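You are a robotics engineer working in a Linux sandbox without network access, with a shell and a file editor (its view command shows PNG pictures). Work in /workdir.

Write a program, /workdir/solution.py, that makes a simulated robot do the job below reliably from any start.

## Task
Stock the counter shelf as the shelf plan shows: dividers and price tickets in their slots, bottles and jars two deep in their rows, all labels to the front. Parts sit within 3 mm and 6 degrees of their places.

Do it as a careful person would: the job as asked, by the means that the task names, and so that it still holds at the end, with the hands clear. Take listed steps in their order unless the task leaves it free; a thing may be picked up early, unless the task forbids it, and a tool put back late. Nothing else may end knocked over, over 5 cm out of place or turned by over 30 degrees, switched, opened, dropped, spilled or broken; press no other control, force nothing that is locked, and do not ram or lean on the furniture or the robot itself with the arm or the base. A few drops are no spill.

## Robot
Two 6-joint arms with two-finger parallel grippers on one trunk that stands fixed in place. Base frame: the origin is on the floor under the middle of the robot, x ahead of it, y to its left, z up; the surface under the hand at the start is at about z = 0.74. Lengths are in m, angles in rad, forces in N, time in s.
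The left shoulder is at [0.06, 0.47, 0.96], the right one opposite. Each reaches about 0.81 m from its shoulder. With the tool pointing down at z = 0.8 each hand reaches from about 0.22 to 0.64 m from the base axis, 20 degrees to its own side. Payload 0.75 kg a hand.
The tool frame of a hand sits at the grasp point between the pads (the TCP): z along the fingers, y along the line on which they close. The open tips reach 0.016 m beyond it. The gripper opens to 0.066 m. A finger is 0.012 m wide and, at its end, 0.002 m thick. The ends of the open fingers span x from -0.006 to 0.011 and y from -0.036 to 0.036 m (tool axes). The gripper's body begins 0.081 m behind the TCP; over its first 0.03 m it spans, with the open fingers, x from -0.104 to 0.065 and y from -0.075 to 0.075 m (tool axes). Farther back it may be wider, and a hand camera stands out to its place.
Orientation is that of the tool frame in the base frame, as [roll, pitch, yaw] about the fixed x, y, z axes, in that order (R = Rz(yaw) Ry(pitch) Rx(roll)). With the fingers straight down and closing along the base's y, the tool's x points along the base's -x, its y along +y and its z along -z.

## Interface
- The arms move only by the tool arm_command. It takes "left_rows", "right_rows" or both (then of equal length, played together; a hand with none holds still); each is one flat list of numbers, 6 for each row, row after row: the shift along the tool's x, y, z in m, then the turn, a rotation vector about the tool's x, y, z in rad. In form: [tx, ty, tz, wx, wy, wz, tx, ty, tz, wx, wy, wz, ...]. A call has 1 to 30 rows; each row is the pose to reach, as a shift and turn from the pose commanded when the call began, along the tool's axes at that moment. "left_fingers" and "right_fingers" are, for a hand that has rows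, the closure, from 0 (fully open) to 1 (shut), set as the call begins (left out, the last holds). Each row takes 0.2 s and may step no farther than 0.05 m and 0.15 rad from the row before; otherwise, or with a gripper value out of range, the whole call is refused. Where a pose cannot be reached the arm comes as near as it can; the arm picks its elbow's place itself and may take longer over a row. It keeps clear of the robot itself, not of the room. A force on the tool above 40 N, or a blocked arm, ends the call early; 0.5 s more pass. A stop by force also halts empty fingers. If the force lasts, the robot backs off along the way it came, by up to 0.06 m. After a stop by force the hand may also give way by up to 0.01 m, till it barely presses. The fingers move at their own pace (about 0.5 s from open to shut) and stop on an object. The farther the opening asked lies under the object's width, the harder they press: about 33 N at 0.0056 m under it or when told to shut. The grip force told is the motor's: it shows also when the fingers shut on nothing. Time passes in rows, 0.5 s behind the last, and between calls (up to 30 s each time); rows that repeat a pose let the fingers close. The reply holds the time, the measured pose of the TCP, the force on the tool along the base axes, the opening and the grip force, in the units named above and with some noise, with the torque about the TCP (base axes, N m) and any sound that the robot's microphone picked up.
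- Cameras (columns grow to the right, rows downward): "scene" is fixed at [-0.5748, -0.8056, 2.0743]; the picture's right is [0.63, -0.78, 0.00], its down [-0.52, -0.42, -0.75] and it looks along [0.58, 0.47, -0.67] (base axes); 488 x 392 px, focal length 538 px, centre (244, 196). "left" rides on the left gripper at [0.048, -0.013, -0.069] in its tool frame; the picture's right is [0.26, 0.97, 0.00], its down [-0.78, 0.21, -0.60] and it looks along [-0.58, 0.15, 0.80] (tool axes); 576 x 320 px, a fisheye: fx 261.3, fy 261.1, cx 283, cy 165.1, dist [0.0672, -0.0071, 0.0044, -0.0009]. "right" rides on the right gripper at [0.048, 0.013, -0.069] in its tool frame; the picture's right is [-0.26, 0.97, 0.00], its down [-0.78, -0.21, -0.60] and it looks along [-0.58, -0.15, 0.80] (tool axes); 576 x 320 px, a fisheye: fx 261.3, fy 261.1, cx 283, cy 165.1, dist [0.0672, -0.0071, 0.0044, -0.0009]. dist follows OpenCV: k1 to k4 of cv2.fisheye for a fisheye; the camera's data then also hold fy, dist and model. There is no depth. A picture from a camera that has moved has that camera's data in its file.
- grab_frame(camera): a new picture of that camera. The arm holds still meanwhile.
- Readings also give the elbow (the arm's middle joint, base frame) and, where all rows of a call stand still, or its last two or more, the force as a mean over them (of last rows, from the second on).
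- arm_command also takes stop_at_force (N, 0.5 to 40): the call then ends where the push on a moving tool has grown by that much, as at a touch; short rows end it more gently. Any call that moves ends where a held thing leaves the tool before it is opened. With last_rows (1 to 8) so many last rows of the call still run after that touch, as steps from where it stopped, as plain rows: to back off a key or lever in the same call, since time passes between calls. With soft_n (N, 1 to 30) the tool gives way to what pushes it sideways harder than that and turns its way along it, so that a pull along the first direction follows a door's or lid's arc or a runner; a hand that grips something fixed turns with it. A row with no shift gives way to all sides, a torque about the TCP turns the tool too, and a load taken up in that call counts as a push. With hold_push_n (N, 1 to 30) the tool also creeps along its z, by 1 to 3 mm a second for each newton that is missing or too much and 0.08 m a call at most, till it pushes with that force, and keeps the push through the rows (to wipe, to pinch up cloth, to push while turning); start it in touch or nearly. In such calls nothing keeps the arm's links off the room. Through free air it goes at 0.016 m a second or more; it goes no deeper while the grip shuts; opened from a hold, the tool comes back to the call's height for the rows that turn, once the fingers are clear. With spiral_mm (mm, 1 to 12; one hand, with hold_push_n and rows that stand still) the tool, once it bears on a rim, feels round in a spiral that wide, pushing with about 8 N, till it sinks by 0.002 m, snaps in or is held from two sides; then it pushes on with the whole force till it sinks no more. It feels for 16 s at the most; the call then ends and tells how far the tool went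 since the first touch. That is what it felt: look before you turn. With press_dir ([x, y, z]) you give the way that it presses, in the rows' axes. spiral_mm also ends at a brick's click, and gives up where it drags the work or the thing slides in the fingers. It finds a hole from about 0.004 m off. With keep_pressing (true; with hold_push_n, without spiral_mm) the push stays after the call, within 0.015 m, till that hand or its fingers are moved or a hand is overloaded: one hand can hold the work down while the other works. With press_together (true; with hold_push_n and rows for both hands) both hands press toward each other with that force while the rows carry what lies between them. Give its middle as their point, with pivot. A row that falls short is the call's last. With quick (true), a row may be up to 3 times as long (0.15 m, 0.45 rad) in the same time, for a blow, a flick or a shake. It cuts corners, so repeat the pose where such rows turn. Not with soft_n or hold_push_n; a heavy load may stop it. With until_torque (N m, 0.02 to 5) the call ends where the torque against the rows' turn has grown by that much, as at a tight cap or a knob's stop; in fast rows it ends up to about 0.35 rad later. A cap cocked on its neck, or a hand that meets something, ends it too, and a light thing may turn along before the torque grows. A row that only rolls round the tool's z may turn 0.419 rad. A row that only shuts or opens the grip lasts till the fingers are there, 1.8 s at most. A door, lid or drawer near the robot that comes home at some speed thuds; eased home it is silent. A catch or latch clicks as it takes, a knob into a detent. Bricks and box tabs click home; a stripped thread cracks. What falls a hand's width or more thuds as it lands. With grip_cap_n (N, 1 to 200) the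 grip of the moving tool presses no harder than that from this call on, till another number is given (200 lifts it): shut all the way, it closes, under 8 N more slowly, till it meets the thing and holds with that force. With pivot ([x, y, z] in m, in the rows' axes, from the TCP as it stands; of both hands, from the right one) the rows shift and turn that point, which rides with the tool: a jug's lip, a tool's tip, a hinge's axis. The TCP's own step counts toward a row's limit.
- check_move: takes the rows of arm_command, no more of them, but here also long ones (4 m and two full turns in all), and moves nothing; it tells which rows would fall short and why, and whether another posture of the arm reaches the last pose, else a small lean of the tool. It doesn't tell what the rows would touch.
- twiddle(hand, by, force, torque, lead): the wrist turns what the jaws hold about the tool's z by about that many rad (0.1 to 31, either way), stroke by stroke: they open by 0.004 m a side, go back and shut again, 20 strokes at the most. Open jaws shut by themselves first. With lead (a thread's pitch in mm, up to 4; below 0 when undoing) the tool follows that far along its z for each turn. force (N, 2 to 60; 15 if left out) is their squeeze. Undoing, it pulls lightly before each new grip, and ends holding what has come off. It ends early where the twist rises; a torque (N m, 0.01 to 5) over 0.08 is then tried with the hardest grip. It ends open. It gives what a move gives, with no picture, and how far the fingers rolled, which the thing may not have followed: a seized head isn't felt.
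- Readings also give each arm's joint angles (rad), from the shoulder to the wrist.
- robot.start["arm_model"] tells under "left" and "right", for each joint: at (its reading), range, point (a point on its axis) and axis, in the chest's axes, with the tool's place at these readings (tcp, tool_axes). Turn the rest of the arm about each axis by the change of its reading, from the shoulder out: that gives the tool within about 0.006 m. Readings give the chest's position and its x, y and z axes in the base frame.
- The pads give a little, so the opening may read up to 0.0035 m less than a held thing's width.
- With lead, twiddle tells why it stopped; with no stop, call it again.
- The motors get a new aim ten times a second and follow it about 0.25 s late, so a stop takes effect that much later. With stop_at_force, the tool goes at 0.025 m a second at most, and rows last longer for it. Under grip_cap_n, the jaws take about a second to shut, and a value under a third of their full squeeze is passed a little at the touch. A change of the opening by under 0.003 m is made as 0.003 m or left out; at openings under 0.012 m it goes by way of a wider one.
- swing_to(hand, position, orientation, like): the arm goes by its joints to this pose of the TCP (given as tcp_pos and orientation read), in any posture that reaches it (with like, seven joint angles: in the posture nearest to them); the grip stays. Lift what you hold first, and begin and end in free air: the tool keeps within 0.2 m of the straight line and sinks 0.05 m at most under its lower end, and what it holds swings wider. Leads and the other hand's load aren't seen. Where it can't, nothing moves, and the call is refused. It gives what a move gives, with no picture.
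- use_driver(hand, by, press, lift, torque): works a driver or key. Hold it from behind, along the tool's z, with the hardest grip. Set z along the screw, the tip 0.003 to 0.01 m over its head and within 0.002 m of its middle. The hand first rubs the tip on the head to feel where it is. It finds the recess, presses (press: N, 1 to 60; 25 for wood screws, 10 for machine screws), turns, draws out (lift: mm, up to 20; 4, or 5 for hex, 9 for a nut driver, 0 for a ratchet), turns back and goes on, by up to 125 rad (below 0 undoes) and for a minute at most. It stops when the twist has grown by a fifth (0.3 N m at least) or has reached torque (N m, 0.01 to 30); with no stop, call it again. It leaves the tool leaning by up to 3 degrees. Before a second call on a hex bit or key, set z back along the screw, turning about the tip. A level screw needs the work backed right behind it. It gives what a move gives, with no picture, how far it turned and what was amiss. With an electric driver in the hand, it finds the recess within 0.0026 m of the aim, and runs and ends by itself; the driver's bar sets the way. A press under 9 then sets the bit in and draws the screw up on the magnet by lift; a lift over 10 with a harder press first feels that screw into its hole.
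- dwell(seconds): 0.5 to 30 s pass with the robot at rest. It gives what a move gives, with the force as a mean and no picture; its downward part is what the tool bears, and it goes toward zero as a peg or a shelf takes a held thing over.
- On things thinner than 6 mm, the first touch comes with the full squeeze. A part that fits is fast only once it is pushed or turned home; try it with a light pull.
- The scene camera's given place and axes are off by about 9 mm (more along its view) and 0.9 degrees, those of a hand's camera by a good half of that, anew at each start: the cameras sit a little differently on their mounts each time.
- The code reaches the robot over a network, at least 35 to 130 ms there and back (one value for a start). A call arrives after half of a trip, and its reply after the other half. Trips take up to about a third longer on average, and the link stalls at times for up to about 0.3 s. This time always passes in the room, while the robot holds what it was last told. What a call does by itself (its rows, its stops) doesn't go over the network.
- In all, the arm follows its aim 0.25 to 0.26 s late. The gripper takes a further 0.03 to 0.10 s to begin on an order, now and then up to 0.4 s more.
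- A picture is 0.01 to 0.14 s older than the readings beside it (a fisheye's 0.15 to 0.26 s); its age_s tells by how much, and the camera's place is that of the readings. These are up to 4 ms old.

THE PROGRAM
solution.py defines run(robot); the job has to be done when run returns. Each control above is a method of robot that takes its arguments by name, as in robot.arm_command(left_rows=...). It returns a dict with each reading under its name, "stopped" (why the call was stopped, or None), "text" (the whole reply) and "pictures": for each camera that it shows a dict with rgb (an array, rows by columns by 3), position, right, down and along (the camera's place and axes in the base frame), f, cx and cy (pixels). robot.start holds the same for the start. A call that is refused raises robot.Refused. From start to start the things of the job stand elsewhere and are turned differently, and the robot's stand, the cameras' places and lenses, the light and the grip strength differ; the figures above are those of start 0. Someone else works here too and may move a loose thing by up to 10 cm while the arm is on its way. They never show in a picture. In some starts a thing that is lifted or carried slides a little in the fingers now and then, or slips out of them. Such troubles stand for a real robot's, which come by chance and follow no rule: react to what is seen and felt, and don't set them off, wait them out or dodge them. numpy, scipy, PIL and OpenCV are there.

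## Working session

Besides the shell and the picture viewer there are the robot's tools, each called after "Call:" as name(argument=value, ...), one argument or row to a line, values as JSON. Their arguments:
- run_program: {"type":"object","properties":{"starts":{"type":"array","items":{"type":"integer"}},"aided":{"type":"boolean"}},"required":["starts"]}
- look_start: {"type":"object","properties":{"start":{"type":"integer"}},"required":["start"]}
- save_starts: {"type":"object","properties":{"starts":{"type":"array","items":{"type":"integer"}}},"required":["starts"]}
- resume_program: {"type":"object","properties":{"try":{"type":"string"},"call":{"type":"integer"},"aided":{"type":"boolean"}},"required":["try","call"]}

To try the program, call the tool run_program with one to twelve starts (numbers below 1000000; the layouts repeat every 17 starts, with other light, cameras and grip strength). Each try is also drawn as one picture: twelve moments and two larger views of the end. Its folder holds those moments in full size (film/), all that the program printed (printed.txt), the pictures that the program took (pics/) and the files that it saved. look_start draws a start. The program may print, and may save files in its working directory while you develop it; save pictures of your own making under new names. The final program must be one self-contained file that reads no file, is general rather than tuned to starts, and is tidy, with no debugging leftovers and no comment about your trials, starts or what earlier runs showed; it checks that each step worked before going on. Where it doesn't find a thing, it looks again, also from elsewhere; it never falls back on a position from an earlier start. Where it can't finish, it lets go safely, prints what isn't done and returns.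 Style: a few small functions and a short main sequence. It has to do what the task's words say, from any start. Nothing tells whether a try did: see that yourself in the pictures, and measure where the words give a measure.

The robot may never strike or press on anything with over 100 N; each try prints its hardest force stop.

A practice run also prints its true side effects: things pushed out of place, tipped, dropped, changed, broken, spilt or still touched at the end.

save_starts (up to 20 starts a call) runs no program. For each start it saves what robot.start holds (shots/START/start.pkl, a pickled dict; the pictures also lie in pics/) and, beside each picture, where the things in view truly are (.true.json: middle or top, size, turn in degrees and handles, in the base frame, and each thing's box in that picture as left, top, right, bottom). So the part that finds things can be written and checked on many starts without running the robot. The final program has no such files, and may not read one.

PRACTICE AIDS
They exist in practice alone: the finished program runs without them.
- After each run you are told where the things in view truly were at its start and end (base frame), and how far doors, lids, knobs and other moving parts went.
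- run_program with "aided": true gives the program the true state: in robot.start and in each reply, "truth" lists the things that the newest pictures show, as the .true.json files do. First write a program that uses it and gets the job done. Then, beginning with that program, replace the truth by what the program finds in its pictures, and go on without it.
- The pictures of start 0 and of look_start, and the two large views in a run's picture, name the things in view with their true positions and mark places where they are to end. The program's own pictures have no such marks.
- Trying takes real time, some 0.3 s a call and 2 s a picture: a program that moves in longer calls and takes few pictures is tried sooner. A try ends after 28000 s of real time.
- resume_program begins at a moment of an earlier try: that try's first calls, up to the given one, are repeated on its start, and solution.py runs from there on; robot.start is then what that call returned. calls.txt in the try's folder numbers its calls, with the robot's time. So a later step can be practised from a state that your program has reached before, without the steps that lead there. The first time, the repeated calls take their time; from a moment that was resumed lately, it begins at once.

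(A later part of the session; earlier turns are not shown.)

```bash
cd /workdir && cat src/d_shelf.py src/e_things.py
```

```text
# ---------------------------------------------------------------- the shelf, and calibration on it

COUNTER, FLOOR, RAIL_TOP, SIDE_TOP, BACK_TOP = .740, .770, .782, .815, .8395
RAIL, DEPTH, INNER, OUTER = .020, .160, .200, .206
DIVIDER_SLOTS = (.12, .04, -.04, -.12)
TICKET_SLOTS = {'coriander': .12, 'tandoori': 0., 'herb': -.08, 'cheese': -.16}
SHELF = [block((0, -OUTER, COUNTER), (RAIL, OUTER, RAIL_TOP - .001)),
         block((DEPTH, -OUTER, COUNTER), (DEPTH + .006, OUTER, BACK_TOP)),
         block((RAIL, INNER, COUNTER), (DEPTH, OUTER, SIDE_TOP)),
         block((RAIL, -INNER, COUNTER), (DEPTH, -OUTER, SIDE_TOP))]
REDDER, LESS_RED, DARKER, LIGHTER, ANY = (0, -.6, -.4), (1, 0, 0), (-.4, -.3, -.3), (.4, .3, .3), (0, 0, 0)


def slot_edges(eye, middle, half, counts, colour):
    out = []
    for axis in (0, 1):
        for sign in (1, -1):
            normal = np.eye(3)[axis] * sign
            along = np.eye(3)[1 - axis] * half[1 - axis] * (.9 if counts[axis] > 2 else .5)
            p = np.array(middle) + normal * half[axis] - Z * .00045
            if (eye - p) @ normal > eye[2] - p[2]:
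                p += .00045 * (normal + Z)
            out.append(edge(p - along, p + along, counts[axis], -normal, colour))
    return out


def shelf_edges(eye):
    """The shelf's edges that show well from this place."""
    out = [edge((DEPTH, -INNER, FLOOR), (DEPTH, INNER, FLOOR), 40, -X, LIGHTER),
           edge((DEPTH, -OUTER, BACK_TOP), (DEPTH, OUTER, BACK_TOP), 30, -Z, DARKER)]
    if not -.01 < eye[0] < 0:
        out.append(edge((0, -OUTER, RAIL_TOP), (0, OUTER, RAIL_TOP), 40, X, LESS_RED if eye[0] < 0 else REDDER))
    if not RAIL < eye[0] < 2 * RAIL:
        out.append(edge((RAIL, -OUTER, RAIL_TOP), (RAIL, OUTER, RAIL_TOP), 40, -X, REDDER if eye[0] < RAIL else LESS_RED))
    if not 0 < eye[0] < RAIL:
        x, z = (0, COUNTER + .001) if eye[0] < 0 else (RAIL, FLOOR)
        out.append(edge((x, -OUTER, z), (x, OUTER, z), 30, Z, REDDER))
    for s in (1, -1):
        within = s * eye[1] < OUTER
        out.append(edge((.002, s * OUTER, RAIL_TOP), (RAIL - .002, s * OUTER, RAIL_TOP), 4, -s * Y, REDDER if within else LESS_RED))
        out.append(edge((2 * RAIL, s * INNER, FLOOR), (DEPTH - .005, s * INNER, FLOOR), 8, -s * Y, LIGHTER))
        if within and eye[0] < -.02:
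            out.append(edge((0, s * OUTER, COUNTER + .005), (0, s * OUTER, RAIL_TOP - .003), 4, -s * Y, REDDER))
        if s * eye[1] < INNER - .02:
            out.append(edge((RAIL + .005, s * INNER, SIDE_TOP), (DEPTH - .005, s * INNER, SIDE_TOP), 8, -Z, DARKER))
    for y in DIVIDER_SLOTS:
        out += slot_edges(eye, (.0898, y, FLOOR), (.0622, .0025), (1, 12), DARKER)
    for y in TICKET_SLOTS.values():
        out += slot_edges(eye, (.0098, y, RAIL_TOP), (.003, .0308), (7, 2), (-1, 0, 0))
    return np.vstack(out)


def seek_shelf(view, span, step):
    """The camera's place after a search for the red rail, the pale floor and the slots, within span of the guess."""
    r, g, b = cv2.split(cv2.GaussianBlur(view.rgb, (0, 0), 1.5) + 8)
    red, pale = np.float32((r > 1.7 * g) & (r > 1.6 * b)), np.float32((b > 1.05 * r) & (b > 110) & (b < 1.5 * r))
    lines = cv2.morphologyEx(np.log(g), cv2.MORPH_BLACKHAT, np.ones((11, 11))).clip(0, .3) / .3
    lines = cv2.GaussianBlur(lines * cv2.dilate(pale, np.ones((9, 9))), (0, 0), 2)
    clues = [(lattice((.003, .017), np.linspace(-.2, .2, 21), [RAIL_TOP]), 4 * red - 2),
             (lattice(np.arange(.035, .16, .03), np.linspace(-.19, .19, 14), [FLOOR]), pale - .5),
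             (lattice(np.arange(.035, .15, .02), DIVIDER_SLOTS, [FLOOR]), 4 * lines),
             (lattice((.005, .015), (-.22, -.215, .215, .22), [RAIL_TOP]), -2 * red)]
    shifts = lattice(np.arange(-span, span, step), np.arange(-span, span, step), [0])
    yaws = np.radians(np.arange(-4, 4.1, 2) if span < .1 else np.arange(-12, 12.1, 3))
    score = np.array([sum(sample(image * view.free, view.project(P @ turn(2, yaw).T + shifts[:, None])).sum(1)
                          for P, image in clues) for yaw in yaws])
    i, k = np.unravel_index(score.argmax(), score.shape)
    return inv(upright(*shifts[k], yaws[i])) @ view.T


def track_shelf(view, T, reaches, boxes=(), spread=(.01,) * 3 + (.04,) * 3):
    """Fit the camera's place to the shelf's edges. Gives it, its information and the share of edges that agree."""
    guess, x = T, None
    for reach in reaches:
        edges = shelf_edges(T[:3, 3])
        edges = edges[view.sees(view.project(edges[:, :3], T)) & ~hidden(T[:3, 3], edges[:, :3], SHELF + list(boxes))]
        uv, normal, strength = find_edges(view, edges, T, reach)
        good = (strength > 3) & view.sees(uv)
        x, H, r = solve(lambda x: ((view.project(edges[good, :3], nudge(guess, x)) - uv[good]) * normal[good]).sum(1) * 4 / reach, spread, x)
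        T = nudge(guess, x)
    return T, H, (abs(r) < 2).sum() / max(len(edges), 60)


def fit_mount(arm, views):
    """The camera's place on the hand, from the open fingers' outline in the mean of some pictures."""
    view = views[0]
    grey = np.mean([v.rgb for v in views], (0, 3), np.float32)
    edges = np.vstack([part for a, b, c, d in both_fingers(FINGER_OUTLINE, view.opening)
                       for part in (edge(a, a + .95 * (b - a), 16, X), edge((3 * b + c) / 4, (b + 3 * c) / 4, 4, Z),
                                    edge(c + .06 * (d - c), d, 16, -X))])
    edges[:, 6:9] = np.cross(edges[:, 3:6], edges[:, :3] - arm.mount[:3, 3]) * np.sign(-edges[:, 1:2])
    uv, normal = edge_normals(view, edges, arm.mount)
    shifts = lattice(*[np.arange(-.016, .0161, .001)] * 3)
    tries = view.project(edges[:, :3] - shifts[:, None], arm.mount)
    light = np.log(cv2.GaussianBlur(grey, (0, 0), 1.5) + 15)
    score = np.minimum(sample(light, tries + 2.5 * normal) - sample(light, tries - 2.5 * normal), .6).mean(1)
    x = np.r_[shifts[score.argmax()] @ arm.mount[:3, :3], 0, 0, 0]
    for reach in (6, 4, 3, 2):
        uv, normal = edge_normals(view, edges, nudge(arm.mount, x))
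        steps, values = strips(grey, uv, normal, reach)
        offset, strength = strongest(steps, np.gradient(values, axis=1), reach)
        uv, good = uv + offset[:, None] * normal, strength > 2
        x, H, r = solve(lambda x: ((view.project(edges[good, :3], nudge(arm.mount, x)) - uv[good]) * normal[good]).sum(1) * 2,
                        [.005] * 6, x, outlier=reach / 2)
    if (abs(r) < 2).sum() < 40:
        raise Trouble(f'the {arm.name} camera does not show its fingers')
    return nudge(arm.mount, x), H


def whitening(information, floor):
    """The matrix that puts an error in units of its spread, given a fit's information and a further covariance."""
    return np.linalg.cholesky(inv(inv(information) + floor)).T


def fit_arm(arm, sightings, mount, mount_information):
    """Fit the joints' offsets, the base's place and the camera's mount to the camera places found on the shelf."""
    q, seen = np.array([s[0] for s in sightings]), np.array([s[1] for s in sightings])
    weights = []
    for joints, T, H in sightings:
        J = jacobian(lambda d: between(T, arm.tool(joints + d) @ mount), np.zeros(6))[1]
        weights.append(whitening(H / 4, J @ J.T * .0008 ** 2 + np.diag([.0002] * 3 + [.0005] * 3) ** 2))
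    mount_weight = whitening(mount_information / 4, np.diag([.0001] * 3 + [.0005] * 3) ** 2)
    level = upright(*arm.base[:2, 3], 0, yaw_of(arm.base))

    def take(x):
        arm.offset, arm.base, arm.mount = np.r_[0, x[:5]], nudge(level, x[5:11]), nudge(mount, x[11:])

    def errors(x):
        take(x)
        return np.r_[np.einsum('nij,nj->ni', weights, between(seen, arm.tool(q) @ arm.mount)).ravel(), mount_weight @ x[11:]]

    spread = [.01, .01, .05, .05, .05] + [.2, .2, .003, .0005, .0005, .2] + [.003] * 3 + [.006] * 3
    x = solve(errors, spread, outlier=1e3)[0]
    x, _, r = solve(errors, spread, x, outlier=2.5)
    take(x)
    return np.sqrt((r[:-6].reshape(-1, 6) ** 2).mean(1))


def unsurveyed():
    """Room that the goods and the posters may fill, for as long as they have not been looked at."""
    return [block((-.3, -.8, .7), (.6, .8, .85)), block((0, .2, .7), (.6, .8, .945)), block((.25, -.8, .7), (.6, .15, 1.02))]


def first_sighting(arm, view, span):
    """The best fit of the shelf in a view; the slots repeat, so the lanes beside the best guess are tried as well."""
    if span > .1:
        view.T = seek_shelf(view, span, .008)
    guess = seek_shelf(view, .04, .003)
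    fits = [track_shelf(view, shifted(guess, Y * shift), (8, 8, 6, 4, 3, 2, 2)) for shift in ((0, -.08, .08) if span > .1 else (0,))]
    return max(fits, key=lambda fit: fit[2])


def find_shelf(arm):
    """Set the arm's base roughly, from a picture taken high over the counter."""
    for x, y, heading in (.36, .06, -.3), (.42, -.02, -.6), (.32, .16, 0), (.44, .14, -.3):
        T = arm.drawn_in(pose((x, y * arm.side, 1.08), aim(heading * arm.side, .75, np.pi)))
        arm.swing(inverse_kinematics(arm.side, T))
        arm.grip(OPEN)
        arm.base = upright(-.48, 0, 0)
        view = arm.look()
        T, _, share = first_sighting(arm, view, .2)
        if share > .7:
            seen = T @ inv(arm.T @ arm.mount)
            ahead = apply(inv(seen), (DEPTH / 2, 0, FLOOR))
            arm.base = shifted(arm.base, ((DEPTH / 2, 0, FLOOR) - ahead) * (1, 1, 0))
            return view
    raise Trouble(f'the {arm.name} camera does not find the shelf')


def calibrate(arm):
    """Look at the shelf in many postures, and fit the arm's model to what is seen."""
    views = [find_shelf(arm)]
    for heading, tilt, roll in np.radians([(60, 45, 220), (20, 60, 180), (-20, 60, 180), (-40, 60, 220), (-60, 15, 220),
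                                           (-60, 0, 40), (60, 15, 40), (60, 30, -40)]):
        R = aim(-heading * arm.side, tilt, roll * arm.side)
        ray = R @ (-.33, .09 * arm.side, .94)
        eye = np.array([.06, .05 * arm.side, FLOOR]) - ray * .26 / -ray[2]
        for lift in (0, .03, .06):
            q = arm.joints(arm.drawn_in(pose(eye + lift * Z - R @ arm.mount[:3, 3], R), .585))
            if comfort(q) > 0 and arm.clearance(q, OPEN, unsurveyed()) > .03 and arm.route(arm.q, q, unsurveyed()):
                arm.go(q, unsurveyed())
                views.append(arm.look())
                break
    mount, information = fit_mount(arm, views)
    arm.mount, sightings = mount, {}
    for view in views + views:
        view.locate(arm)
        T, H, share = track_shelf(view, view.T, (6, 4, 3, 2, 2)) if len(sightings) > 3 else first_sighting(arm, view, .04)
        if share > .72:
            sightings[view] = view.q, T, H
            errors = fit_arm(arm, list(sightings.values()), mount, information)
    if len(sightings) < 5 or np.median(errors) > 2:
        raise Trouble(f'the {arm.name} arm cannot be calibrated on the shelf')
    arm.open_view = views[-1]


# ---------------------------------------------------------------- the goods

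class Thing:
    """One of the goods. T is the pose of the middle of its top; its print faces its own -y."""
    STANDING = (.005, .005, .0007, .01, .004, .1)

    def __init__(self, T, name=None):
        self.T, self.name, self.stocked, self.failures = T, name, False, 0
        self.origin, self.target, self.drift = T, None, np.zeros(3)

    def __str__(self):
        return ' '.join(filter(None, (self.name, type(self).__name__.lower())))

    def marks(self, T=None):
        """Points on it that a look should take in."""
        return np.vstack([skin(solid) for solid in self.solids(T)])[::2]

    def identify(self, views, solids):
        """Name the thing by its colours, and tell whether they fit its kind."""
        return True

    def visible_edges(self, view, T, solids):
        edges = self.edges(apply(inv(T), view.T[:3, 3]))
        return edges[view.shows(apply(T, edges[:, :3]), solids)]

    def ways(self, place):
        """The poses in which it sits rightly in a place."""
        return [place]

    def off(self, place):
        """How far it is from sitting in a place, as a share of what is allowed."""
        twists = between(np.array(self.ways(place)), self.T)
        return np.maximum(np.linalg.norm(twists[:, :3], axis=1) / .003, np.linalg.norm(twists[:, 3:], axis=1) / np.radians(6)).min()

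    def moved(self, frame, twist):
        return nudge(frame, twist) @ inv(frame) @ self.T

    def search(self, views, solids, frame, twists):
        """The twist, among these that move it along the frame's axes, with which its edges show most strongly."""
        score = 0
        for view in views:
            edges = self.visible_edges(view, self.T, solids)
            uv, normal = edge_normals(view, edges, inv(self.T) @ view.T)
            J = jacobian(lambda x: (view.project(edges[:, :3], inv(self.moved(frame, x)) @ view.T) * normal).sum(1), np.zeros(6))[1]
            steps, slope = edge_slopes(view, edges, uv, normal, 40)
            slope = np.sqrt(slope.clip(0, 25)) * view.sees(uv[:, None] + steps[:, None] * normal[:, None])
            at = np.rint((twists @ J.T - steps[0]) * 2).astype(int).clip(0, len(steps) - 1)
            score = score + slope[np.arange(len(edges)), at].sum(1)
        return twists[np.argmax(score)]

    def track(self, views, solids, frame, spread, x=np.zeros(6), reaches=(4, 3, 2, 2)):
        """Fit the pose to the edges in the views, by a twist x along the frame's axes. Gives it and the share of edges that agree."""
        for reach in reaches:
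            T, found, count = self.moved(frame, x), [], 0
            for view in views:
                edges = self.visible_edges(view, T, solids)
                uv, normal, strength = find_edges(view, edges, inv(T) @ view.T, reach)
                good = (strength > 2.5) & view.sees(uv)
                found.append((view, edges[good, :3], uv[good], normal[good]))
                count += len(edges)
            x, _, r = solve(lambda x: np.concatenate([((view.project(P, inv(self.moved(frame, x)) @ view.T) - uv) * normal).sum(1)
                                                      for view, P, uv, normal in found]) * 3 / reach, spread, x)
        return self.moved(frame, x), (abs(r) < 1.8).sum() / max(count, 20)


class Plate(Thing):
    """A flat part: LENGTH along its x, THICK along its y."""
    LIFT, WEIGHT, HELD = .04, .5, (.004, .0005, .004, .005, .08, .005)

    def solids(self, T=None):
        x, y, T = self.LENGTH / 2, self.THICK / 2, self.T if T is None else T
        return [block((cut - x, -y, -self.HEIGHT), (x - cut, y, cut - self.ROUND / 2), T) for cut in {0, self.ROUND / 2}]

    @classmethod
    def grasps(cls):
        """Tool poses with the pads on the two faces, just under the top, and a cost for each."""
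        heading, tilt, roll, shift = lattice((0, np.pi), np.radians(np.arange(0, 76, 5)), (0, np.pi), cls.SHIFTS).T
        R = aim(heading, tilt, roll)
        return pose(np.outer(shift * np.cos(heading), X) - .013 * Z - R @ PAD, R), .2 * abs(tilt - .4) + .5 * abs(shift) / cls.LENGTH

    def off(self, place):
        """How far it is from sitting in a slot, as a share of what is allowed; the slot itself guides it sideways and lengthwise."""
        twist = min(between(np.array(self.ways(place)), self.T), key=np.linalg.norm)
        return abs(twist / (.008, .008, .004, .2, .1, .1)).max()

    def outline(self):
        """Corners (x, 0, z), clockwise as seen from the front."""
        arc = np.linspace(0, np.pi / 2, 4 if self.ROUND else 1)
        right = np.c_[self.LENGTH / 2 - self.ROUND * (1 - np.sin(arc)), 0 * arc, -self.ROUND * (1 - np.cos(arc))]
        right = np.vstack([right, (self.LENGTH / 2, 0, -self.HEIGHT)])
        return np.vstack([right[::-1] * (-1, 1, 1), right])

    def edges(self, eye):
        """Seen from the side, the outline of the face; seen from above, both edges of the top and the ends."""
        corners, out, frontal = self.outline(), [], abs(eye[1]) > .55 * np.linalg.norm(eye)
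        ahead = np.roll(corners, -1, 0)
        normals = np.cross(unit(ahead - corners), Y)
        facing = ((eye - corners) * normals).sum(1) > 0
        for k, (a, b, normal) in enumerate(zip(corners, ahead, normals)):
            count = int(np.linalg.norm(b - a) / .004) + 1
            for side in (1, -1):
                shift, face_shows = Y * side * self.THICK / 2, side * eye[1] > self.THICK / 2
                if face_shows and frontal:
                    out.append(edge(a + shift, b + shift, count, -normal, self.face_step(normal, side)))
                elif face_shows and facing[k]:
                    out.append(edge(a + shift, b + shift, count, -side * Y, LIGHTER if normal[2] > .7 else ANY))
                elif (face_shows or facing[k]) and not frontal:
                    out.append(edge(a + shift, b + shift, count, -normal if face_shows else -side * Y))
            if facing[k] != facing[k - 1] and not frontal:
                out.append(edge(a - Y * self.THICK / 4, a + Y * self.THICK / 4, 3, -normal - normals[k - 1]))
        return np.vstack(out)

    @classmethod
    def candidates(cls, view, middle, span, z):
        """Poses, best first, at which the view shows a pale strip like this part's top edge."""
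        size, gap, length = int(span * 2000), int(cls.THICK * 1000) + 1, int((cls.LENGTH - cls.ROUND) * 1000)
        red, _, blue, free = cv2.split(view.from_above(middle, span, z))
        layers = cv2.merge([np.log(blue + 10) - .6 * np.log(red + 10), np.float32(blue > .8 * red), free])
        found = []
        for yaw in np.arange(-90, 90, 1.5):
            M = cv2.getRotationMatrix2D((size / 2, size / 2), yaw, 1)
            shade, pale, free = cv2.split(cv2.blur(cv2.warpAffine(layers, M, (size, size)), (5, 3)))
            ridge = np.minimum(shade - np.roll(shade, gap, 0), shade - np.roll(shade, -gap, 0)).clip(-.05, .15) / .15
            ridge *= pale * cv2.erode(free, np.ones((2 * gap + 1, 1)))
            beyond = cv2.blur(ridge, (14, 1)).clip(0)
            score = cv2.blur(ridge, (length, 1)) - .3 * (np.roll(beyond, length // 2 + 14, 1) + np.roll(beyond, -length // 2 - 14, 1))
            for v, u in np.argwhere((score > .4) & (score == cv2.dilate(score, np.ones((15, 31))))):
                xy = cv2.invertAffineTransform(M) @ (u, v, 1) / 1000 + middle[:2] - span
                found.append((score[v, u], upright(*xy, z, np.radians(yaw))))
        out = []
        for _, T in sorted(found, key=lambda f: -f[0]):
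            if all((abs(between(other, T)[:2]) > (.8 * cls.LENGTH, .012)).any() for other in out):
                out.append(T)
        return out

    def colours(self, views, solids, depths):
        """Logarithms of the colours that show on the top edge (depth 0) or on the faces, against each view's brightness."""
        out = [np.zeros((1, 3))]
        for view in views:
            eye = apply(inv(self.T), view.T[:3, 3])
            points = apply(self.T, lattice(np.linspace(-.44, .44, 25) * self.LENGTH, [any(depths) * np.sign(eye[1]) * self.THICK / 2], -np.array(depths)))
            if abs(eye[1]) > .1 * eye[2] or not any(depths):
                out.append(np.log(sample(view.rgb, view.project(points[view.shows(points, solids)])) + 10) - np.log(view.brightness))
        return np.vstack(out)


class Divider(Plate):
    LENGTH, THICK, HEIGHT, ROUND, STORED, SHELVED = .124, .004, .064, .014, .810, .820
    COUNT, ALIKE, SOUGHT_AT, SPREAD = 4, 4, (-.05, .32, .8), (.08, .08, 0)
    GRIPPED, OPENING, SUNK, DIP, INSET, SHIFTS = .003, .024, .014, .09, .0038, (0, -.015, -.03, -.042)
    SEEN_FROM = (-.3, -.4, 1), (-.6, .5, 1), (-.8, -.6, 1), (0, 0, 1), (-1, 0, 1)

    def places(self):
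        return [upright(.0898, y, self.SHELVED) for y in DIVIDER_SLOTS]

    @staticmethod
    def face_step(normal, side):
        return DARKER

    def ways(self, place):
        return [place, place @ upright(0, 0, 0, np.pi)]

    def identify(self, views, solids):
        top, face = (np.median(self.colours(views, solids, depths), 0) for depths in ([0], (.007, .012, .02)))
        return top[2] > top[0] - .05 and face.mean() + .1 < top.mean() < .35 and face.mean() < -.12 and face[2] > face[0] - .4


class Ticket(Plate):
    LENGTH, THICK, HEIGHT, ROUND, STORED, SHELVED = .060, .005, .048, 0, .796, .818
    COUNT, ALIKE, SOUGHT_AT, SPREAD = 4, 1, (-.09, 0, .79), (.04, .18, 0)
    GRIPPED, OPENING, SUNK, DIP, INSET, SHIFTS = .004, .018, .012, .13, .006, (.01, 0, -.01, -.02)
    SEEN_FROM = (-.8, -.1, 1), (-1, .1, .6), (-.4, 0, 1), (-.8, -.6, 1), (-.8, .6, 1)
    # The logarithms of red to green and of green to blue in each header, against the white top edge.
    HEADERS = {'coriander': (-.04, -.05), 'tandoori': (.55, .1), 'herb': (-.17, .21), 'cheese': (.18, .46)}

    def places(self):
        return [upright(.0098, TICKET_SLOTS[self.name], self.SHELVED, -np.pi / 2)]

    @staticmethod
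    def face_step(normal, side):
        return (0, -.3, -.7) if normal[2] > .7 and side < 0 else ANY

    def edges(self, eye):
        header = edge((-.027, -.0025, -.017), (.027, -.0025, -.017), 10, -Z, (0, .3, .7))
        return np.vstack([super().edges(eye)] + [header] * int(eye[1] < -.4 * eye[2]))

    def identify(self, views, solids):
        self.T = self.T @ upright(0, 0, 0, np.pi * (self.T[0, 1] < 0))
        top, header = np.median(self.colours(views, solids, [0]), 0), self.colours(views, solids, (.005, .009, .013))
        header = np.median(header[header.min(1) <= np.median(header.min(1))], 0) - top
        self.name = min(self.HEADERS, key=lambda name: np.linalg.norm(np.diff(header) + self.HEADERS[name]))
        self.dev = header, top  # DEV
        return top.mean() > .1 and top[2] > top[0] - .22 and header.min() < -.6
```

```bash
cd /workdir && cut -c1-200 src/f_aLabels.py | head -20; cat src/f_containers.py src/g_scene.py
```

```text
SHADES = ' .:-+*#@'
# The print all round each label, from behind to behind in steps of 3 degrees.
LABELS = {
    'coriander': [
        '                                              .:---:::::----::::::----::..              .............                   ',
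        '                                                .......::................               ..::::::::::::::.               ',
        '                        ......     ......      ..::::::::.:::::::::::...     ...::::..  ...          ..                 ',
        '                        .........:+#@@@##+:    .::::::::::::::---:::::::..   .-+*###*-:..........                       ',
        '                               ..-*#@@@@#*:.        ..::::::::::::.        .:--+*####+-..   ...........                 ',
        '                           ......:-**##**-.         ..:::::::::::::......  .:-+**#***-:..   .........::..               ',
        '                        .......    .-++++-..     ..-+**##############*+-:.....:-*#*+-:...............::::               ',
        '                        ..........:-***-:.......:-*#@@@@@@@@@@@@@@@@#*-:........ ....   ..::::::::....:::               '],
    'tandoori': [
        '                          .                      .--:.:-+-::-::-:++::.                   ::---++++-. ...:..             ',
        '                        ......                   .:--++------::-----+-.                 .:-++-----:. ...:....           ',
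        '               .:--:   .....::...   :+***:  .....   ... .......:..  .......    .--:     ...:::.     .:-::.....          ',
        '               .---:.  ..::...:..  .-*@@#:  :+-+++***+++--*+-++*++-.++*#+*+: .-*#*-.   ....::..  ...:-:::......   .     ',
        '               .:--:.  ..:.....    -#@@#*:  .--++++++-------------:.+-+*--: ..:::....  ...::--:.....::..:....  .....    ',
        '               .::::   ........    .:-:. ..          .:.        .:...     ....-*##*-:...:::---:....::::::..... ......   ',
        '                      ..........    .---...........:+#@@*+-:-*###*-..   .....:*@@@#*-::::::--:::::.::::::..........     ',
TURNS = 72
LANES = {'coriander': (.08, .16), 'tandoori': (0,), 'herb': (-.08,), 'cheese': (-.16,)}
ROWS = .125, .055


def rim(radius, z, angles, inward, colour):
    """Edge rows along a level circle. Inward is given as (outward from the axis, up)."""
    out = np.c_[np.cos(angles), np.sin(angles), 0 * angles]
    return np.c_[out * radius + Z * z, np.cross(Z, out), out * inward[0] + Z * inward[1], np.tile(colour, (len(angles), 1))]


def flanks(eye, radius, top, bottom, count, colour):
    """Edge rows along the two sides of an upright cylinder's outline."""
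    angles = np.arctan2(eye[1], eye[0]) + np.arccos(min(radius / np.hypot(*eye[:2]), 1)) * np.array([1, -1])
    return [edge(radius * out + Z * top, radius * out + Z * bottom, count, -out, colour) for out in turn(2, angles) @ X]


class Container(Thing):
    """A bottle or a jar, with a coloured cap."""
    STANDING, HELD, LIFT = (.005, .005, .0007, .001, .001, 1e-4), (.004, .0015, .004, .02, .08, .001), .065

    def places(self):
        return [upright(x, y, self.SHELVED, -np.pi / 2) for x in ROWS for y in LANES[self.name]]

    def solids(self, T=None):
        return [column(radius, low, high, self.T if T is None else T) for radius, low, high in self.PROFILE]

    @classmethod
    def grasps(cls):
        """Tool poses with the pads on the cap, by tilt and roll and then by heading, and a cost for each tilt and roll."""
        tilt, roll = lattice(np.radians(np.arange(0, 91, 10)), (0, np.pi)).T
        R = aim(np.arange(TURNS) * 2 * np.pi / TURNS, tilt[:, None], roll[:, None])
        return pose(-.011 * Z - R @ PAD, R), .1 * abs(tilt - .7)

    def cap_edges(self, eye):
        toward, half = np.arctan2(eye[1], eye[0]), np.arccos(min(self.CAP / np.hypot(*eye[:2]), 1))
        angles = np.linspace(-np.pi, np.pi, int(self.CAP * 1600), endpoint=False)
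        near = abs(angles) < half
        out = [rim(self.CAP - .0003, -.0003, toward + angles[~near if eye[2] > 0 else near], (-1, -.1), self.TINT)]
        if half:
            out += [rim(self.CAP, -self.SKIRT, toward + angles[abs(angles) < half - .3], (0, 1), self.TINT),
                    *flanks(eye, self.CAP, -.003, .003 - self.SKIRT, 5, self.TINT)]
        return out

    def edges(self, eye):
        out = self.cap_edges(eye)
        top, bottom = self.LABEL
        if np.hypot(*eye[:2]) > self.RADIUS + .4 * (eye[2] - top):
            out += [*flanks(eye, self.RADIUS + .0002, top - .002, bottom - .006, 12, (0, 0, 0)),
                    rim(self.RADIUS, top, np.arctan2(eye[1], eye[0]) + np.linspace(-1, 1, 15), (0, -1), (0, .3, .7))]
        return np.vstack(out)

    def unwrap(self, view, heights, solids):
        """The colours all round the body, degree by degree from behind, and how well each of them shows."""
        out = turn(2, np.radians(np.arange(360) + .5)) @ Y
        points = apply(self.T, out * self.RADIUS + Z * heights[:, None, None])
        to_eye = view.T[:3, 3] - points
        facing = (unit(to_eye) * (out @ self.T[:3, :3].T)).sum(-1).clip(.15) - .15
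        return sample(view.rgb, view.project(points)) + 8, facing / np.linalg.norm(to_eye, axis=-1) * view.shows(points, solids)

    def ink(self, view, solids):
        """How much darker than the paper the label is, in eight rows, and how well each place shows."""
        rgb, weight = self.unwrap(view, np.linspace(*self.LABEL, 36)[2:-2], solids)
        light = np.float32(np.log(rgb @ (.25, .25, .5)))
        paper = cv2.blur(cv2.dilate(light * (weight > 0), np.ones((17, 9))), (9, 5))
        dark = np.sqrt((paper - light).clip(.04, .9)).reshape(8, 4, 360).mean(1)
        return gaussian_filter1d(dark, 1, mode='wrap'), weight.reshape(8, 4, 360).min(1)

    def read_label(self, views, solids=()):
        """The turn about its axis by which the label's print stands off this pose, and how well the print matches."""
        pattern = np.array([[SHADES.index(c) for c in row] for row in LABELS[self.name]], float)
        pattern = gaussian_filter1d(pattern.repeat(3, 1), 1.2, mode='wrap')
        patterns = np.array([np.roll(pattern, shift, 1) for shift in range(-180, 180)])
        score, total = np.zeros(360), 1e-9
        for view in views:
            ink, weight = self.ink(view, solids)
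            a, b = (x - (x * weight).sum(-1, keepdims=True) / (weight.sum(-1, keepdims=True) + 1e-9) for x in (patterns, ink))
            match = (a * b * weight).sum((1, 2)) / np.sqrt((a * a * weight).sum((1, 2)) * (b * b * weight).sum() + 1e-9)
            score, total = score + match * weight.sum() * min((weight > 0).sum() / 500, 1), total + weight.sum()
        return np.radians(score.argmax() - 180), score.max() / total

    @classmethod
    def candidates(cls, view, middle, span, z):
        """Poses, best first, at which the view shows a disc like this kind's cap."""
        image, radius = view.from_above(middle, span, z), cls.CAP * 1000
        free = image[..., 3].copy()
        tint = cls.tinted(image[..., :3] + 8) * free
        reach = np.hypot(*np.indices((81, 81)) - 40)
        disc, ring = np.float32(reach < radius - 1), np.float32(abs(reach - radius - 3) < 2)
        inside = cv2.filter2D(tint, -1, disc / disc.sum())
        covered = inside / (cv2.filter2D(free, -1, disc / disc.sum()) + 1e-3)
        score = covered - .5 * cv2.filter2D(tint, -1, ring / ring.sum())
        out = []
        peaks = np.argwhere((score == cv2.dilate(score, np.ones((21, 21)))) & (score > .62) & (covered > .9) & (inside > .5))
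        for v, u in sorted(peaks, key=lambda peak: -score[tuple(peak)]):
            T = upright(*middle[:2] - span + (u / 1000, v / 1000), z)
            if all(np.linalg.norm(T - other) > 2 * cls.RADIUS - .01 for other in out):
                out.append(T)
        return out


class Jar(Container):
    RADIUS, HEIGHT, CAP, SKIRT, STORED, SHELVED, TINT = .027, .088, .026, .021, .832, .858, (-.4, -.3, .7)
    PROFILE, LABEL = [(RADIUS, -HEIGHT, 0)], (-.039, -.070)
    COUNT, ALIKE, SOUGHT_AT, SPREAD = 6, 6, (.03, -.36, .82), (.12, .08, 0)
    GRIPPED, OPENING, WEIGHT = .051, OPEN, 2.3
    SEEN_FROM = (-.5, .3, 1), (-.4, -.6, 1), (-1, 0, 1), (0, 0, 1), (0, .7, 1)
    # The logarithms of red to green and of green to blue in each dip.
    HUES = {'tandoori': (1, .35), 'herb': (-.45, 1), 'cheese': (.35, 1)}

    def identify(self, views, solids):
        heights = np.r_[np.arange(-.038, -.026, .002), np.arange(-.079, -.072, .002)]
        rgb, weight = (np.concatenate(part) for part in zip(*(self.unwrap(view, heights, solids) for view in views)))
        hue = -np.diff(np.log(rgb))
        hue = (hue * (weight * (hue ** 2).sum(-1) * (rgb.argmin(-1) == 2))[..., None]).sum((0, 1))
        self.name = max(self.HUES, key=lambda name: hue @ unit(np.array(self.HUES[name])))
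        return True

    @staticmethod
    def tinted(rgb):
        return rgb[..., 2] > 1.8 * rgb[..., :2].max(-1)


class Bottle(Container):
    RADIUS, HEIGHT, CAP, SKIRT, STORED, SHELVED, TINT = .0235, .196, .0145, .022, .940, .966, (.7, -.4, -.3)
    PROFILE, LABEL = [(RADIUS, -HEIGHT, -.055), (.019, -.055, -.035), (CAP, -.035, 0)], (-.113, -.166)
    COUNT, ALIKE, SOUGHT_AT, SPREAD = 4, 4, (.2, .31, .92), (.09, .08, 0)
    GRIPPED, OPENING, WEIGHT = .028, .048, 3.2
    SEEN_FROM = (-.6, -.3, 1), (-1, .4, .8), (-.7, -.7, .7), (-.2, 0, 1), (-1, 0, .5)

    def identify(self, views, solids):
        self.name = 'coriander'
        return True

    @staticmethod
    def tinted(rgb):
        return (rgb[..., 0] > 2 * rgb[..., 1:].max(-1)) & (rgb[..., 0] > 90)


# ---------------------------------------------------------------- the scene

FIXTURES = SHELF + [block((-.3, -.8, .7), (.6, .8, FLOOR)), block((.25, -.8, .7), (.6, .15, 1.02))]
UNDERFOOT = SHELF + [block((-.3, -.8, .7), (.6, .8, .759)), block((0, -OUTER, .7), (DEPTH, OUTER, FLOOR))]


def on_shelf(T):
    return -.012 < T[0, 3] < DEPTH + .02 and abs(T[1, 3]) < OUTER + .012


class Scene:
    """The two arms and the goods that have been found."""

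    def __init__(self, robot):
        self.arms, self.things = (Arm(robot, 'left'), Arm(robot, 'right')), []
        self.arms[0].other, self.arms[1].other = self.arms[::-1]

    def nearest(self, point):
        return min(self.arms, key=lambda arm: np.linalg.norm(arm.shoulder - point))

    def goods(self, but=None):
        return [solid for thing in self.things if thing is not but for solid in thing.solids()]

    def holder(self, thing):
        return next((arm for arm in self.arms if arm.load is thing), None)

    def vacant(self, place, thing):
        return gap(np.array([(*place[:2, 3], FLOOR + .03)]), np.zeros(1), self.goods(thing)) > .012

    def obstacles(self, arm, room=ELBOW_ROOM):
        """All that the arm has to keep clear of."""
        return FIXTURES + self.goods(arm.load) + arm.other.solids(room=room)

    def anchored(self, view):
        """The view with its camera's place corrected by the shelf's edges, if enough of them show."""
        T, _, share = track_shelf(view, view.T, (5, 3, 2, 2), self.goods() + view.screens, (.0015,) * 3 + (.005,) * 3)
        if share > .6:
            view.T = T
        return view

    def prepare(self):
        """Lift both hands clear, and calibrate one arm after the other."""
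        for arm in self.arms:
            arm.swing(arm.joints(shifted(arm.T, Z * max(1.06 - arm.T[2, 3], 0))))
        for arm in self.arms:
            arm.swing(arm.joints(arm.home))
        for arm in self.arms:
            calibrate(arm)
            self.park(arm, unsurveyed())

    def park(self, arm, solids=()):
        """Send an arm home; the other goes first if it stands in the way."""
        home = arm.joints(arm.home)
        if abs(home - arm.target).max() > .2:
            if not arm.route(arm.target, home, self.obstacles(arm) + [*solids], arm.opening):
                arm.other.go(arm.other.joints(arm.other.home), self.obstacles(arm.other) + [*solids])
            arm.go(home, self.obstacles(arm) + [*solids])

    def sort_out(self, kind, views, count, middle, z):
        """Of all that looks like this kind in any of the views, the ones that hold up best in all of them."""
        found, out = {}, []
        for view in views:
            for T in kind.candidates(view, middle, .28, z)[:12]:
                thing, known = kind(T), UNDERFOOT + self.goods()
                if view.shows(T[None, :3, 3], known)[0] and all(np.linalg.norm((T - other.T)[:3, 3]) > .006 for other in found):
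                    thing.T, found[thing] = thing.track(views, known, T, kind.STANDING, reaches=(6, 4, 3, 2))
        for thing in sorted(found, key=found.get, reverse=True):
            known, marks = self.goods() + [solid for other in out for solid in other.solids()], thing.marks()
            if (len(out) < count and found[thing] > .5 and gap(marks, np.zeros(len(marks)), known) > .002 and thing.identify(views, UNDERFOOT + known)
                    and sum(type(other) is kind and other.name == thing.name for other in self.things + out) < kind.ALIKE):
                out.append(thing)
        return out

    def forget(self, lost):
        """Drop a thing that is not where it was taken to be, and with it its like that are still in the supply."""
        self.things = [thing for thing in self.things if thing is not lost and (type(thing) is not type(lost) or on_shelf(thing.T))]

    def missing(self, kind):
        return kind.COUNT - sum(isinstance(thing, kind) for thing in self.things)

    def survey(self, kind, shelved=False):
        """Find the missing things of this kind, in their supply or else on the shelf, from as many sides as it takes."""
        middle, spread, z = ((DEPTH / 2, 0, kind.SHELVED), (.06, .16, 0), kind.SHELVED) if shelved else (kind.SOUGHT_AT, kind.SPREAD, kind.STORED)
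        aimed_at, views, found = np.array(middle), [], []
        for toward in kind.SEEN_FROM:
            arm = self.nearest(aimed_at + .1 * np.array(toward))
            self.park(arm.other, unsurveyed())
            marks = aimed_at + lattice(np.linspace(-1, 1, 5), np.linspace(-1, 1, 7), [0]) * spread
            arm.face(marks, toward, .28, self.obstacles(arm) + unsurveyed())
            views.append(arm.look())
            found = self.sort_out(kind, views, self.missing(kind), np.array(middle), z)
            if len(found) == self.missing(kind) and len(views) > 2:
                break
            if found:
                aimed_at = (aimed_at + 2 * np.mean([thing.T[:3, 3] for thing in found], 0)) / 3
        self.things += found
```

```bash
cd /workdir && cat src/h_plan.py src/i_moves.py
```

```text
# ---------------------------------------------------------------- choosing grasps

def backed_off(T):
    """The tool's pose before it takes a thing and after it has left it."""
    return shifted(T, .02 * Z - .042 * T[..., :3, 2])


def grasps_of(thing):
    """The grasps that keep the hand itself off a thing, and their costs, which are shaken up anew after each failure."""
    grasps, costs = thing.grasps()
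    costs = costs + np.random.default_rng(thing.failures).uniform(0, .2 * min(thing.failures, 3), len(costs))
    for side in (1, -1):
        points, radii = hand_balls(thing.OPENING, side)
        fit = gap(apply(grasps.reshape(len(costs), -1, 4, 4)[:, 0], points), radii, thing.solids(np.eye(4))) > .003
        grasps, costs = grasps[fit], costs[fit]
    return grasps, costs


def strain(arm, T, thing, solids):
    """How hard it is for the arm to take or leave a thing with each of these tool poses: 0 at ease, inf not at all."""
    q = arm.joints(np.array([T, backed_off(T), lifted(thing, T)]))
    ease = np.minimum((comfort(q).min(0) + .03) / .25, 1)
    for posture in q[:2]:
        fit = ease > 0
        ease[fit] = np.minimum(ease[fit], (arm.clearance(posture[fit], thing.OPENING, solids) - .002) / .01)
    return np.where(ease > 0, (1 - ease) ** 2, np.inf)


def lifted(thing, T):
    """A pose raised by as much as draws the thing clear of what it stands in."""
    return shifted(T, Z * thing.LIFT)


def can_carry(scene, arm, thing, grasp, goal):
    return arm.route(*arm.joints(np.array([lifted(thing, thing.T), lifted(thing, goal)]) @ grasp), FIXTURES + scene.goods(thing),
                     thing.OPENING, thing.solids(inv(grasp))) is not None


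def plan_container(scene, thing, goal):
    """The arm, the grasp and the place for a container's next move. Where one move cannot turn the label far enough,
    it is set down on the way, where it stood or on a free place of the shelf."""
    grasps, costs = grasps_of(thing)
    solids, step = FIXTURES + scene.goods(thing), 2 * np.pi / TURNS
    needed = wrap(yaw_of(goal) - yaw_of(thing.T))
    steps = round(needed / step)
    rolled = (np.arange(TURNS)[:, None] + np.arange(TURNS)) % TURNS
    free = [p for p in lattice(ROWS, sum(LANES.values(), ()), [thing.SHELVED])
            if scene.vacant(pose(p), thing) and np.linalg.norm(p - goal[:3, 3]) > .01]
    start = upright(*thing.T[:3, 3], steps * step - needed)

    def strains(T):
        return np.array([strain(arm, T @ grasps, thing, solids) + costs[:, None] for arm in scene.arms], np.float32)

    def moves(a, b):
        """Costs by turn, arm, tilt and roll, and heading."""
        return 1 + a + np.moveaxis(b[..., rolled], 2, 0)

    first, places, there = strains(start), [], []
    for more in [goal[:3, 3]], [thing.T[:3, 3], *free]:
        places, there = places + more, there + [strains(pose(p)) for p in more]
        hops = np.array([[moves(a, b).min((1, 2, 3)) for b in there] for a in there])
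        to_go = np.full((len(places), TURNS), np.inf)
        to_go[0, 0] = 0
        for _ in range(5):
            to_go = np.minimum(to_go, (hops[..., None] + to_go[:, rolled[-np.arange(TURNS)]]).min((1, 2)))
        total = np.array([moves(first, b) + rest[(steps - np.arange(TURNS)) % TURNS, None, None, None] for b, rest in zip(there, to_go)])
        for _ in range(12):
            place, by, hand, k, heading = np.unravel_index(total.argmin(), total.shape)
            if total.min() > (2.3 if len(places) == 1 else 99):
                break
            grasp = inv(thing.T) @ start @ grasps[k, heading]
            target = upright(*places[place], yaw_of(goal) + (by - steps) * step)
            if can_carry(scene, scene.arms[hand], thing, grasp, target):
                return scene.arms[hand], grasp, target
            total[place, :, hand, k, np.arange(heading - 2, heading + 3) % TURNS] = np.inf
    raise Trouble(f'no hand can bring the {thing} to its place')


def entry(thing, slot, hold, dip):
    """The tool's pose that puts a plate's lower corner nearest to the fingers at the mouth of a slot, a little in from its end,
    with the plate dipped by this angle. Gives that corner in the tool frame, and the way toward that end."""
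    near = np.copysign(1, apply(inv(hold), PAD)[0])
    corner = np.array([near * thing.LENGTH / 2, 0, -thing.HEIGHT])
    tilted = pose(corner + (-near * thing.INSET, 0, thing.SUNK), turn(1, near * dip)) @ pose(-corner)
    return slot @ tilted @ inv(hold), apply(hold, corner), near * slot[:3, 0]


def slot_strain(scene, arm, thing, slot, grasps):
    entering = np.array([entry(thing, slot, inv(grasp), thing.DIP)[0] for grasp in grasps])
    return np.maximum(*(strain(arm, T, thing, FIXTURES + scene.goods(thing)) for T in (slot @ grasps, entering)))


def meeting_place(scene):
    """Where a plate goes from one hand to the other, in free air between the shoulders."""
    return upright(*(scene.arms[0].shoulder + scene.arms[1].shoulder)[:2] / 2 + (.27, 0), .95, -np.pi / 2)


def taking_costs(giver, q, thing, T, grasps, costs):
    """Add to the costs of the grasps what it takes the other hand to get hold of a plate at T, with the giver in the posture q."""
    fit, costs = costs < np.inf, costs.copy()
    costs[fit] += strain(giver.other, T @ grasps[fit], thing, giver.solids(q, thing.OPENING))
    return costs


def onward_costs(scene, arm, thing, place, passes, grasps, costs):
    """Add to the costs of the grasps what it takes to get a plate from this hand into its slot, with so many hand-overs."""
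    if not passes:
        return costs + np.min([slot_strain(scene, arm, thing, slot, grasps) for slot in thing.ways(place)], 0)
    meeting, (takes, later) = meeting_place(scene), grasps_of(thing)
    later = onward_costs(scene, arm.other, thing, place, passes - 1, takes, later)
    costs = costs + .3 + strain(arm, meeting @ grasps, thing, FIXTURES + scene.goods(thing))
    for k in np.flatnonzero(costs < np.inf):
        costs[k] += taking_costs(arm, arm.joints(meeting @ grasps[k]), thing, meeting, takes, later).min()
    return costs


def plan_plate(scene, thing, place):
    """The arm and the grasp with which to pick a plate up, unless it is held already, and how often to hand it over."""
    holder, best = scene.holder(thing), (np.inf,)
    for passes in range(3):
        for arm in [holder] if holder else scene.arms:
            if holder:
                grasps, costs = inv(arm.hold)[None], np.array([0. if passes else thing.failures - 1])
            else:
                grasps, costs = grasps_of(thing)
                costs = costs + strain(arm, thing.T @ grasps, thing, FIXTURES + scene.goods(thing))
            costs = onward_costs(scene, arm, thing, place, passes, grasps, costs)
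            best = min(best, (costs.min(), arm, grasps[costs.argmin()], passes), key=lambda plan: plan[0])
        if best[0] < .6 * (passes + 1):
            break
    if best[0] == np.inf:
        raise Trouble(f'no hand can bring the {thing} to its slot')
    return best[1:]


# ---------------------------------------------------------------- moves

LEVEL_TWISTS = lattice(*[np.linspace(-.008, .008, 17)] * 2, [0], [0], [0], np.radians(np.arange(-4, 5)))
PLANE_TWISTS = lattice(np.linspace(-.012, .012, 17), [0], np.linspace(-.012, .012, 17), [0], np.radians(np.arange(-10, 11)), [0])


def slid(hold, toward):
    """A hold after as much of the change toward another as a load can make by sliding and turning between the pads."""
    pad = pose(PAD)
    return nudge(pad, between(pad, toward @ inv(hold) @ pad) * (1, 0, 1, 0, 1, 0)) @ inv(pad) @ hold


def refine(scene, thing, views, frame=None):
    """Fit a thing's pose afresh: as one that stands, or as one that slides and turns in the xz plane of a frame."""
    solids, holder = UNDERFOOT + scene.goods(thing), scene.holder(thing)
    frame = holder.T @ pose(PAD) if holder else frame
    frame, twists, spread = (thing.T, LEVEL_TWISTS, thing.STANDING) if frame is None else (frame, PLANE_TWISTS, thing.HELD)
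    T, share = thing.track(views, solids, frame, spread, thing.search(views, solids, frame, twists))
    if share < .45:
        raise Trouble(f'the {thing} is not seen where it should be')
    thing.T = T
    if holder:
        holder.hold = slid(holder.hold, inv(holder.T) @ T) if isinstance(thing, Plate) else inv(holder.T) @ T


def read_label(scene, thing, views):
    """Set a container's name and the turn about its axis from its label. Tells whether the label could be read."""
    solids, holder = UNDERFOOT + scene.goods(thing), scene.holder(thing)
    thing.identify(views, solids)
    angle, score = thing.read_label(views, solids)
    if score > .6:
        thing.T = thing.T @ upright(0, 0, 0, angle)
        if holder:
            holder.hold = inv(holder.T) @ thing.T
    return score > .6


def look_again(scene, thing, arm):
    """Pictures of a thing in or under this hand: the other hand's, and its own unless that shows the thing edge-on."""
    return [scene.anchored(hand.look()) for hand in (arm.other, arm)[:1 if isinstance(thing, Plate) else 2]]


def inspect(scene, arm, place=None, tools=()):
    """Let the other hand look at the load from the side, and fit where it sits in the fingers. That hand keeps clear of
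    the place where the load is to go, and of the tool poses that this will take."""
    thing, other = arm.load, arm.other
    later = thing.solids(place) + [solid for T in tools for solid in arm.solids(arm.joints(arm.drawn_in(T, .604)), thing.OPENING, ELBOW_ROOM)]
    side = arm.T[:3, 1] * np.sign(arm.T[:3, 1] @ (other.shoulder - thing.T[:3, 3] - .3 * X))
    toward = side + (-.5, 0, .5) + np.random.default_rng(thing.failures).normal(0, .35, 3) * bool(thing.failures)
    other.face(np.vstack([thing.marks(), thing.marks(place)[::2]]), toward, .1 + thing.HEIGHT / 2, scene.obstacles(other) + later)
    views = look_again(scene, thing, arm)
    refine(scene, thing, views)
    return views


def take(scene, arm, thing, grasp):
    """Close a hand on a thing, after one more look from just before it."""
    arm.grip(thing.OPENING)
    arm.go(arm.joints(backed_off(thing.T @ grasp)), scene.obstacles(arm, 0))
    refine(scene, thing, [arm.look()])
    arm.line(thing.T @ grasp)
    arm.settle(arm.target, PAD, (.0015, .0015, .003), 3)
    arm.grip(0)
    if not arm.holds(thing):
        raise Trouble(f'the {arm.name} hand has not caught the {thing}')
    arm.load, arm.hold = thing, slid(inv(grasp), inv(arm.T) @ thing.T)


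def pick(scene, arm, thing, grasp):
    scene.park(arm.other)
    take(scene, arm, thing, grasp)
    thing.origin = thing.T
    arm.rise(thing.LIFT)


def carry(scene, arm, T):
    """Bring the load to this pose."""
    scene.park(arm.other)
    arm.go(arm.joints(T @ inv(arm.hold)), scene.obstacles(arm))


def release(arm, away=None):
    """Open a hand and draw it back, or shift it by away."""
    thing, arm.load, T = arm.load, None, arm.tool(arm.target)
    arm.grip(thing.OPENING)
    arm.line(backed_off(T) if away is None else shifted(T, away), .008)


def hand_over(scene, giver, place, passes):
    """Pass a plate to the other hand, which takes it as suits its slot and the hand-overs that are to follow."""
    thing, taker, (grasps, costs) = giver.load, giver.other, grasps_of(giver.load)
    carry(scene, giver, meeting_place(scene))
    inspect(scene, giver)
    costs = taking_costs(giver, giver.q, thing, thing.T, grasps, onward_costs(scene, taker, thing, place, passes, grasps, costs))
    if costs.min() == np.inf:
        raise Trouble(f'the {taker.name} hand cannot take the {thing} over')
    take(scene, taker, thing, grasps[costs.argmin()])
    release(giver, .08 * giver.side * Y + .015 * Z)


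def bear_down(arm, tool, point, deepest):
    """Lower a point of the tool frame through its place till it bears on something with a few newtons, or is this deep."""
    free = arm.miss(arm.target, point)[2]
    for depth in np.arange(-.001, deepest + .008, .0015):
        arm.follow([arm.raised(tool, -depth)])
        trailing = arm.miss(arm.target, point)[2]
        if trailing > max(free, 0) + .0025 or depth - trailing > deepest:
            break


def slide_in(arm, slot):
    """Lower one corner of a plate into a slot. If it lands on the rim, sweep it across with the arm's upright joint alone, which keeps
    the pressure on, till it drops in. Then draw it to the slot's end, lower the other corner and push. Tells whether it went in."""
    thing = arm.load
    tool, corner, along = entry(thing, slot, arm.hold, thing.DIP)
    axes, dip = np.array([along, slot[:3, 1], -Z]), thing.DIP * thing.LENGTH

    def corner_now():
        return axes @ (apply(arm.T, corner) - apply(tool, corner))

    def move(to, pace=.002, tool=tool):
        arm.line(shifted(tool, to @ axes), pace)
        return corner_now()[2]

    arm.line(shifted(tool, Z * .01))
    arm.settle(arm.raised(tool, .003), corner, abs(slot[:3, :3]) @ (.002, .0007, .002), 3)
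    bear_down(arm, tool, corner, .003)
    lever = axes[1] @ np.cross(Z, slot[:3, 3] - arm.shoulder) * -arm.side
    for aside in .002, -.002, .004, -.004:
        if corner_now()[2] < .002:
            arm.follow(arm.paced(np.array([arm.target, arm.target + ((aside - corner_now()[1]) / lever, .001, 0, 0, 0, 0)]), .0008))
    along, aside, depth = corner_now()
    if depth < .001 or move((along, aside, .6 * dip + .001)) < .0025:
        return False
    move((thing.INSET + .0025, aside, .6 * dip + .002))
    move((thing.INSET + .002, aside, dip + .003))
    move((thing.INSET + .001, aside, thing.SUNK + .004), .003, entry(thing, slot, arm.hold, 0)[0])
    return thing.off(slot) < 1


def insert(scene, arm, place):
    """Put the plate that a hand holds into its slot."""
    thing = arm.load
    slot = min(thing.ways(place), key=lambda slot: slot_strain(scene, arm, thing, slot, inv(arm.hold)[None])[0])
    for _ in range(3):
        carry(scene, arm, lifted(thing, slot))
        seated = slot @ inv(arm.hold)
        inspect(scene, arm, slot, (entry(thing, slot, arm.hold, thing.DIP)[0], seated, backed_off(seated)))
        if slide_in(arm, slot):
            refine(scene, thing, look_again(scene, thing, arm))
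            if thing.off(place) < 1:
                release(arm)
                return refine(scene, thing, look_again(scene, thing, arm), thing.T)
        arm.rise(thing.LIFT)
    raise Trouble(f'the {thing} does not go into its slot')


def lower(arm, tool):
    """Stand the load down with this tool pose, and let go."""
    thing, foot = arm.load, apply(arm.hold, (0, 0, -arm.load.HEIGHT))
    arm.line(lifted(thing, tool))
    arm.line(shifted(tool, Z * .014), .008)
    arm.settle(arm.raised(tool, .005), foot, (.001, .001, .003))
    bear_down(arm, tool, foot, .012)
    top = tool @ arm.hold
    release(arm)
    thing.T = upright(*apply(thing.T, (0, 0, -thing.HEIGHT))[:2], top[2, 3], yaw_of(thing.T))


def set_down(scene, arm, place):
    """Stand a container on a place, with its label turned as nearly as the arm can as the place asks.
    By how much it misses is allowed for when it has to be set down again."""
    thing = arm.load
    carry(scene, arm, lifted(thing, place))
    standing = place @ inv(arm.hold)
    read_label(scene, thing, inspect(scene, arm, place, (standing, backed_off(standing))))
    turns = np.radians(np.arange(-14, 15))
    tools = shifted(place, -thing.drift) @ pose((0, 0, 0), turn(2, turns + yaw_of(inv(place) @ thing.T))) @ inv(arm.hold)
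    wrong = abs(wrap(turns + yaw_of(inv(place) @ thing.T)))
    lower(arm, tools[np.argmin(wrong + 9 * strain(arm, tools, thing, FIXTURES + scene.goods(thing)).clip(1, 2))])
    views = look_again(scene, thing, arm)
    refine(scene, thing, views)
    read_label(scene, thing, views)
    thing.drift = thing.drift + .6 * (thing.T - place)[:3, 3].clip(-.004, .004) * (1, 1, 0)
```

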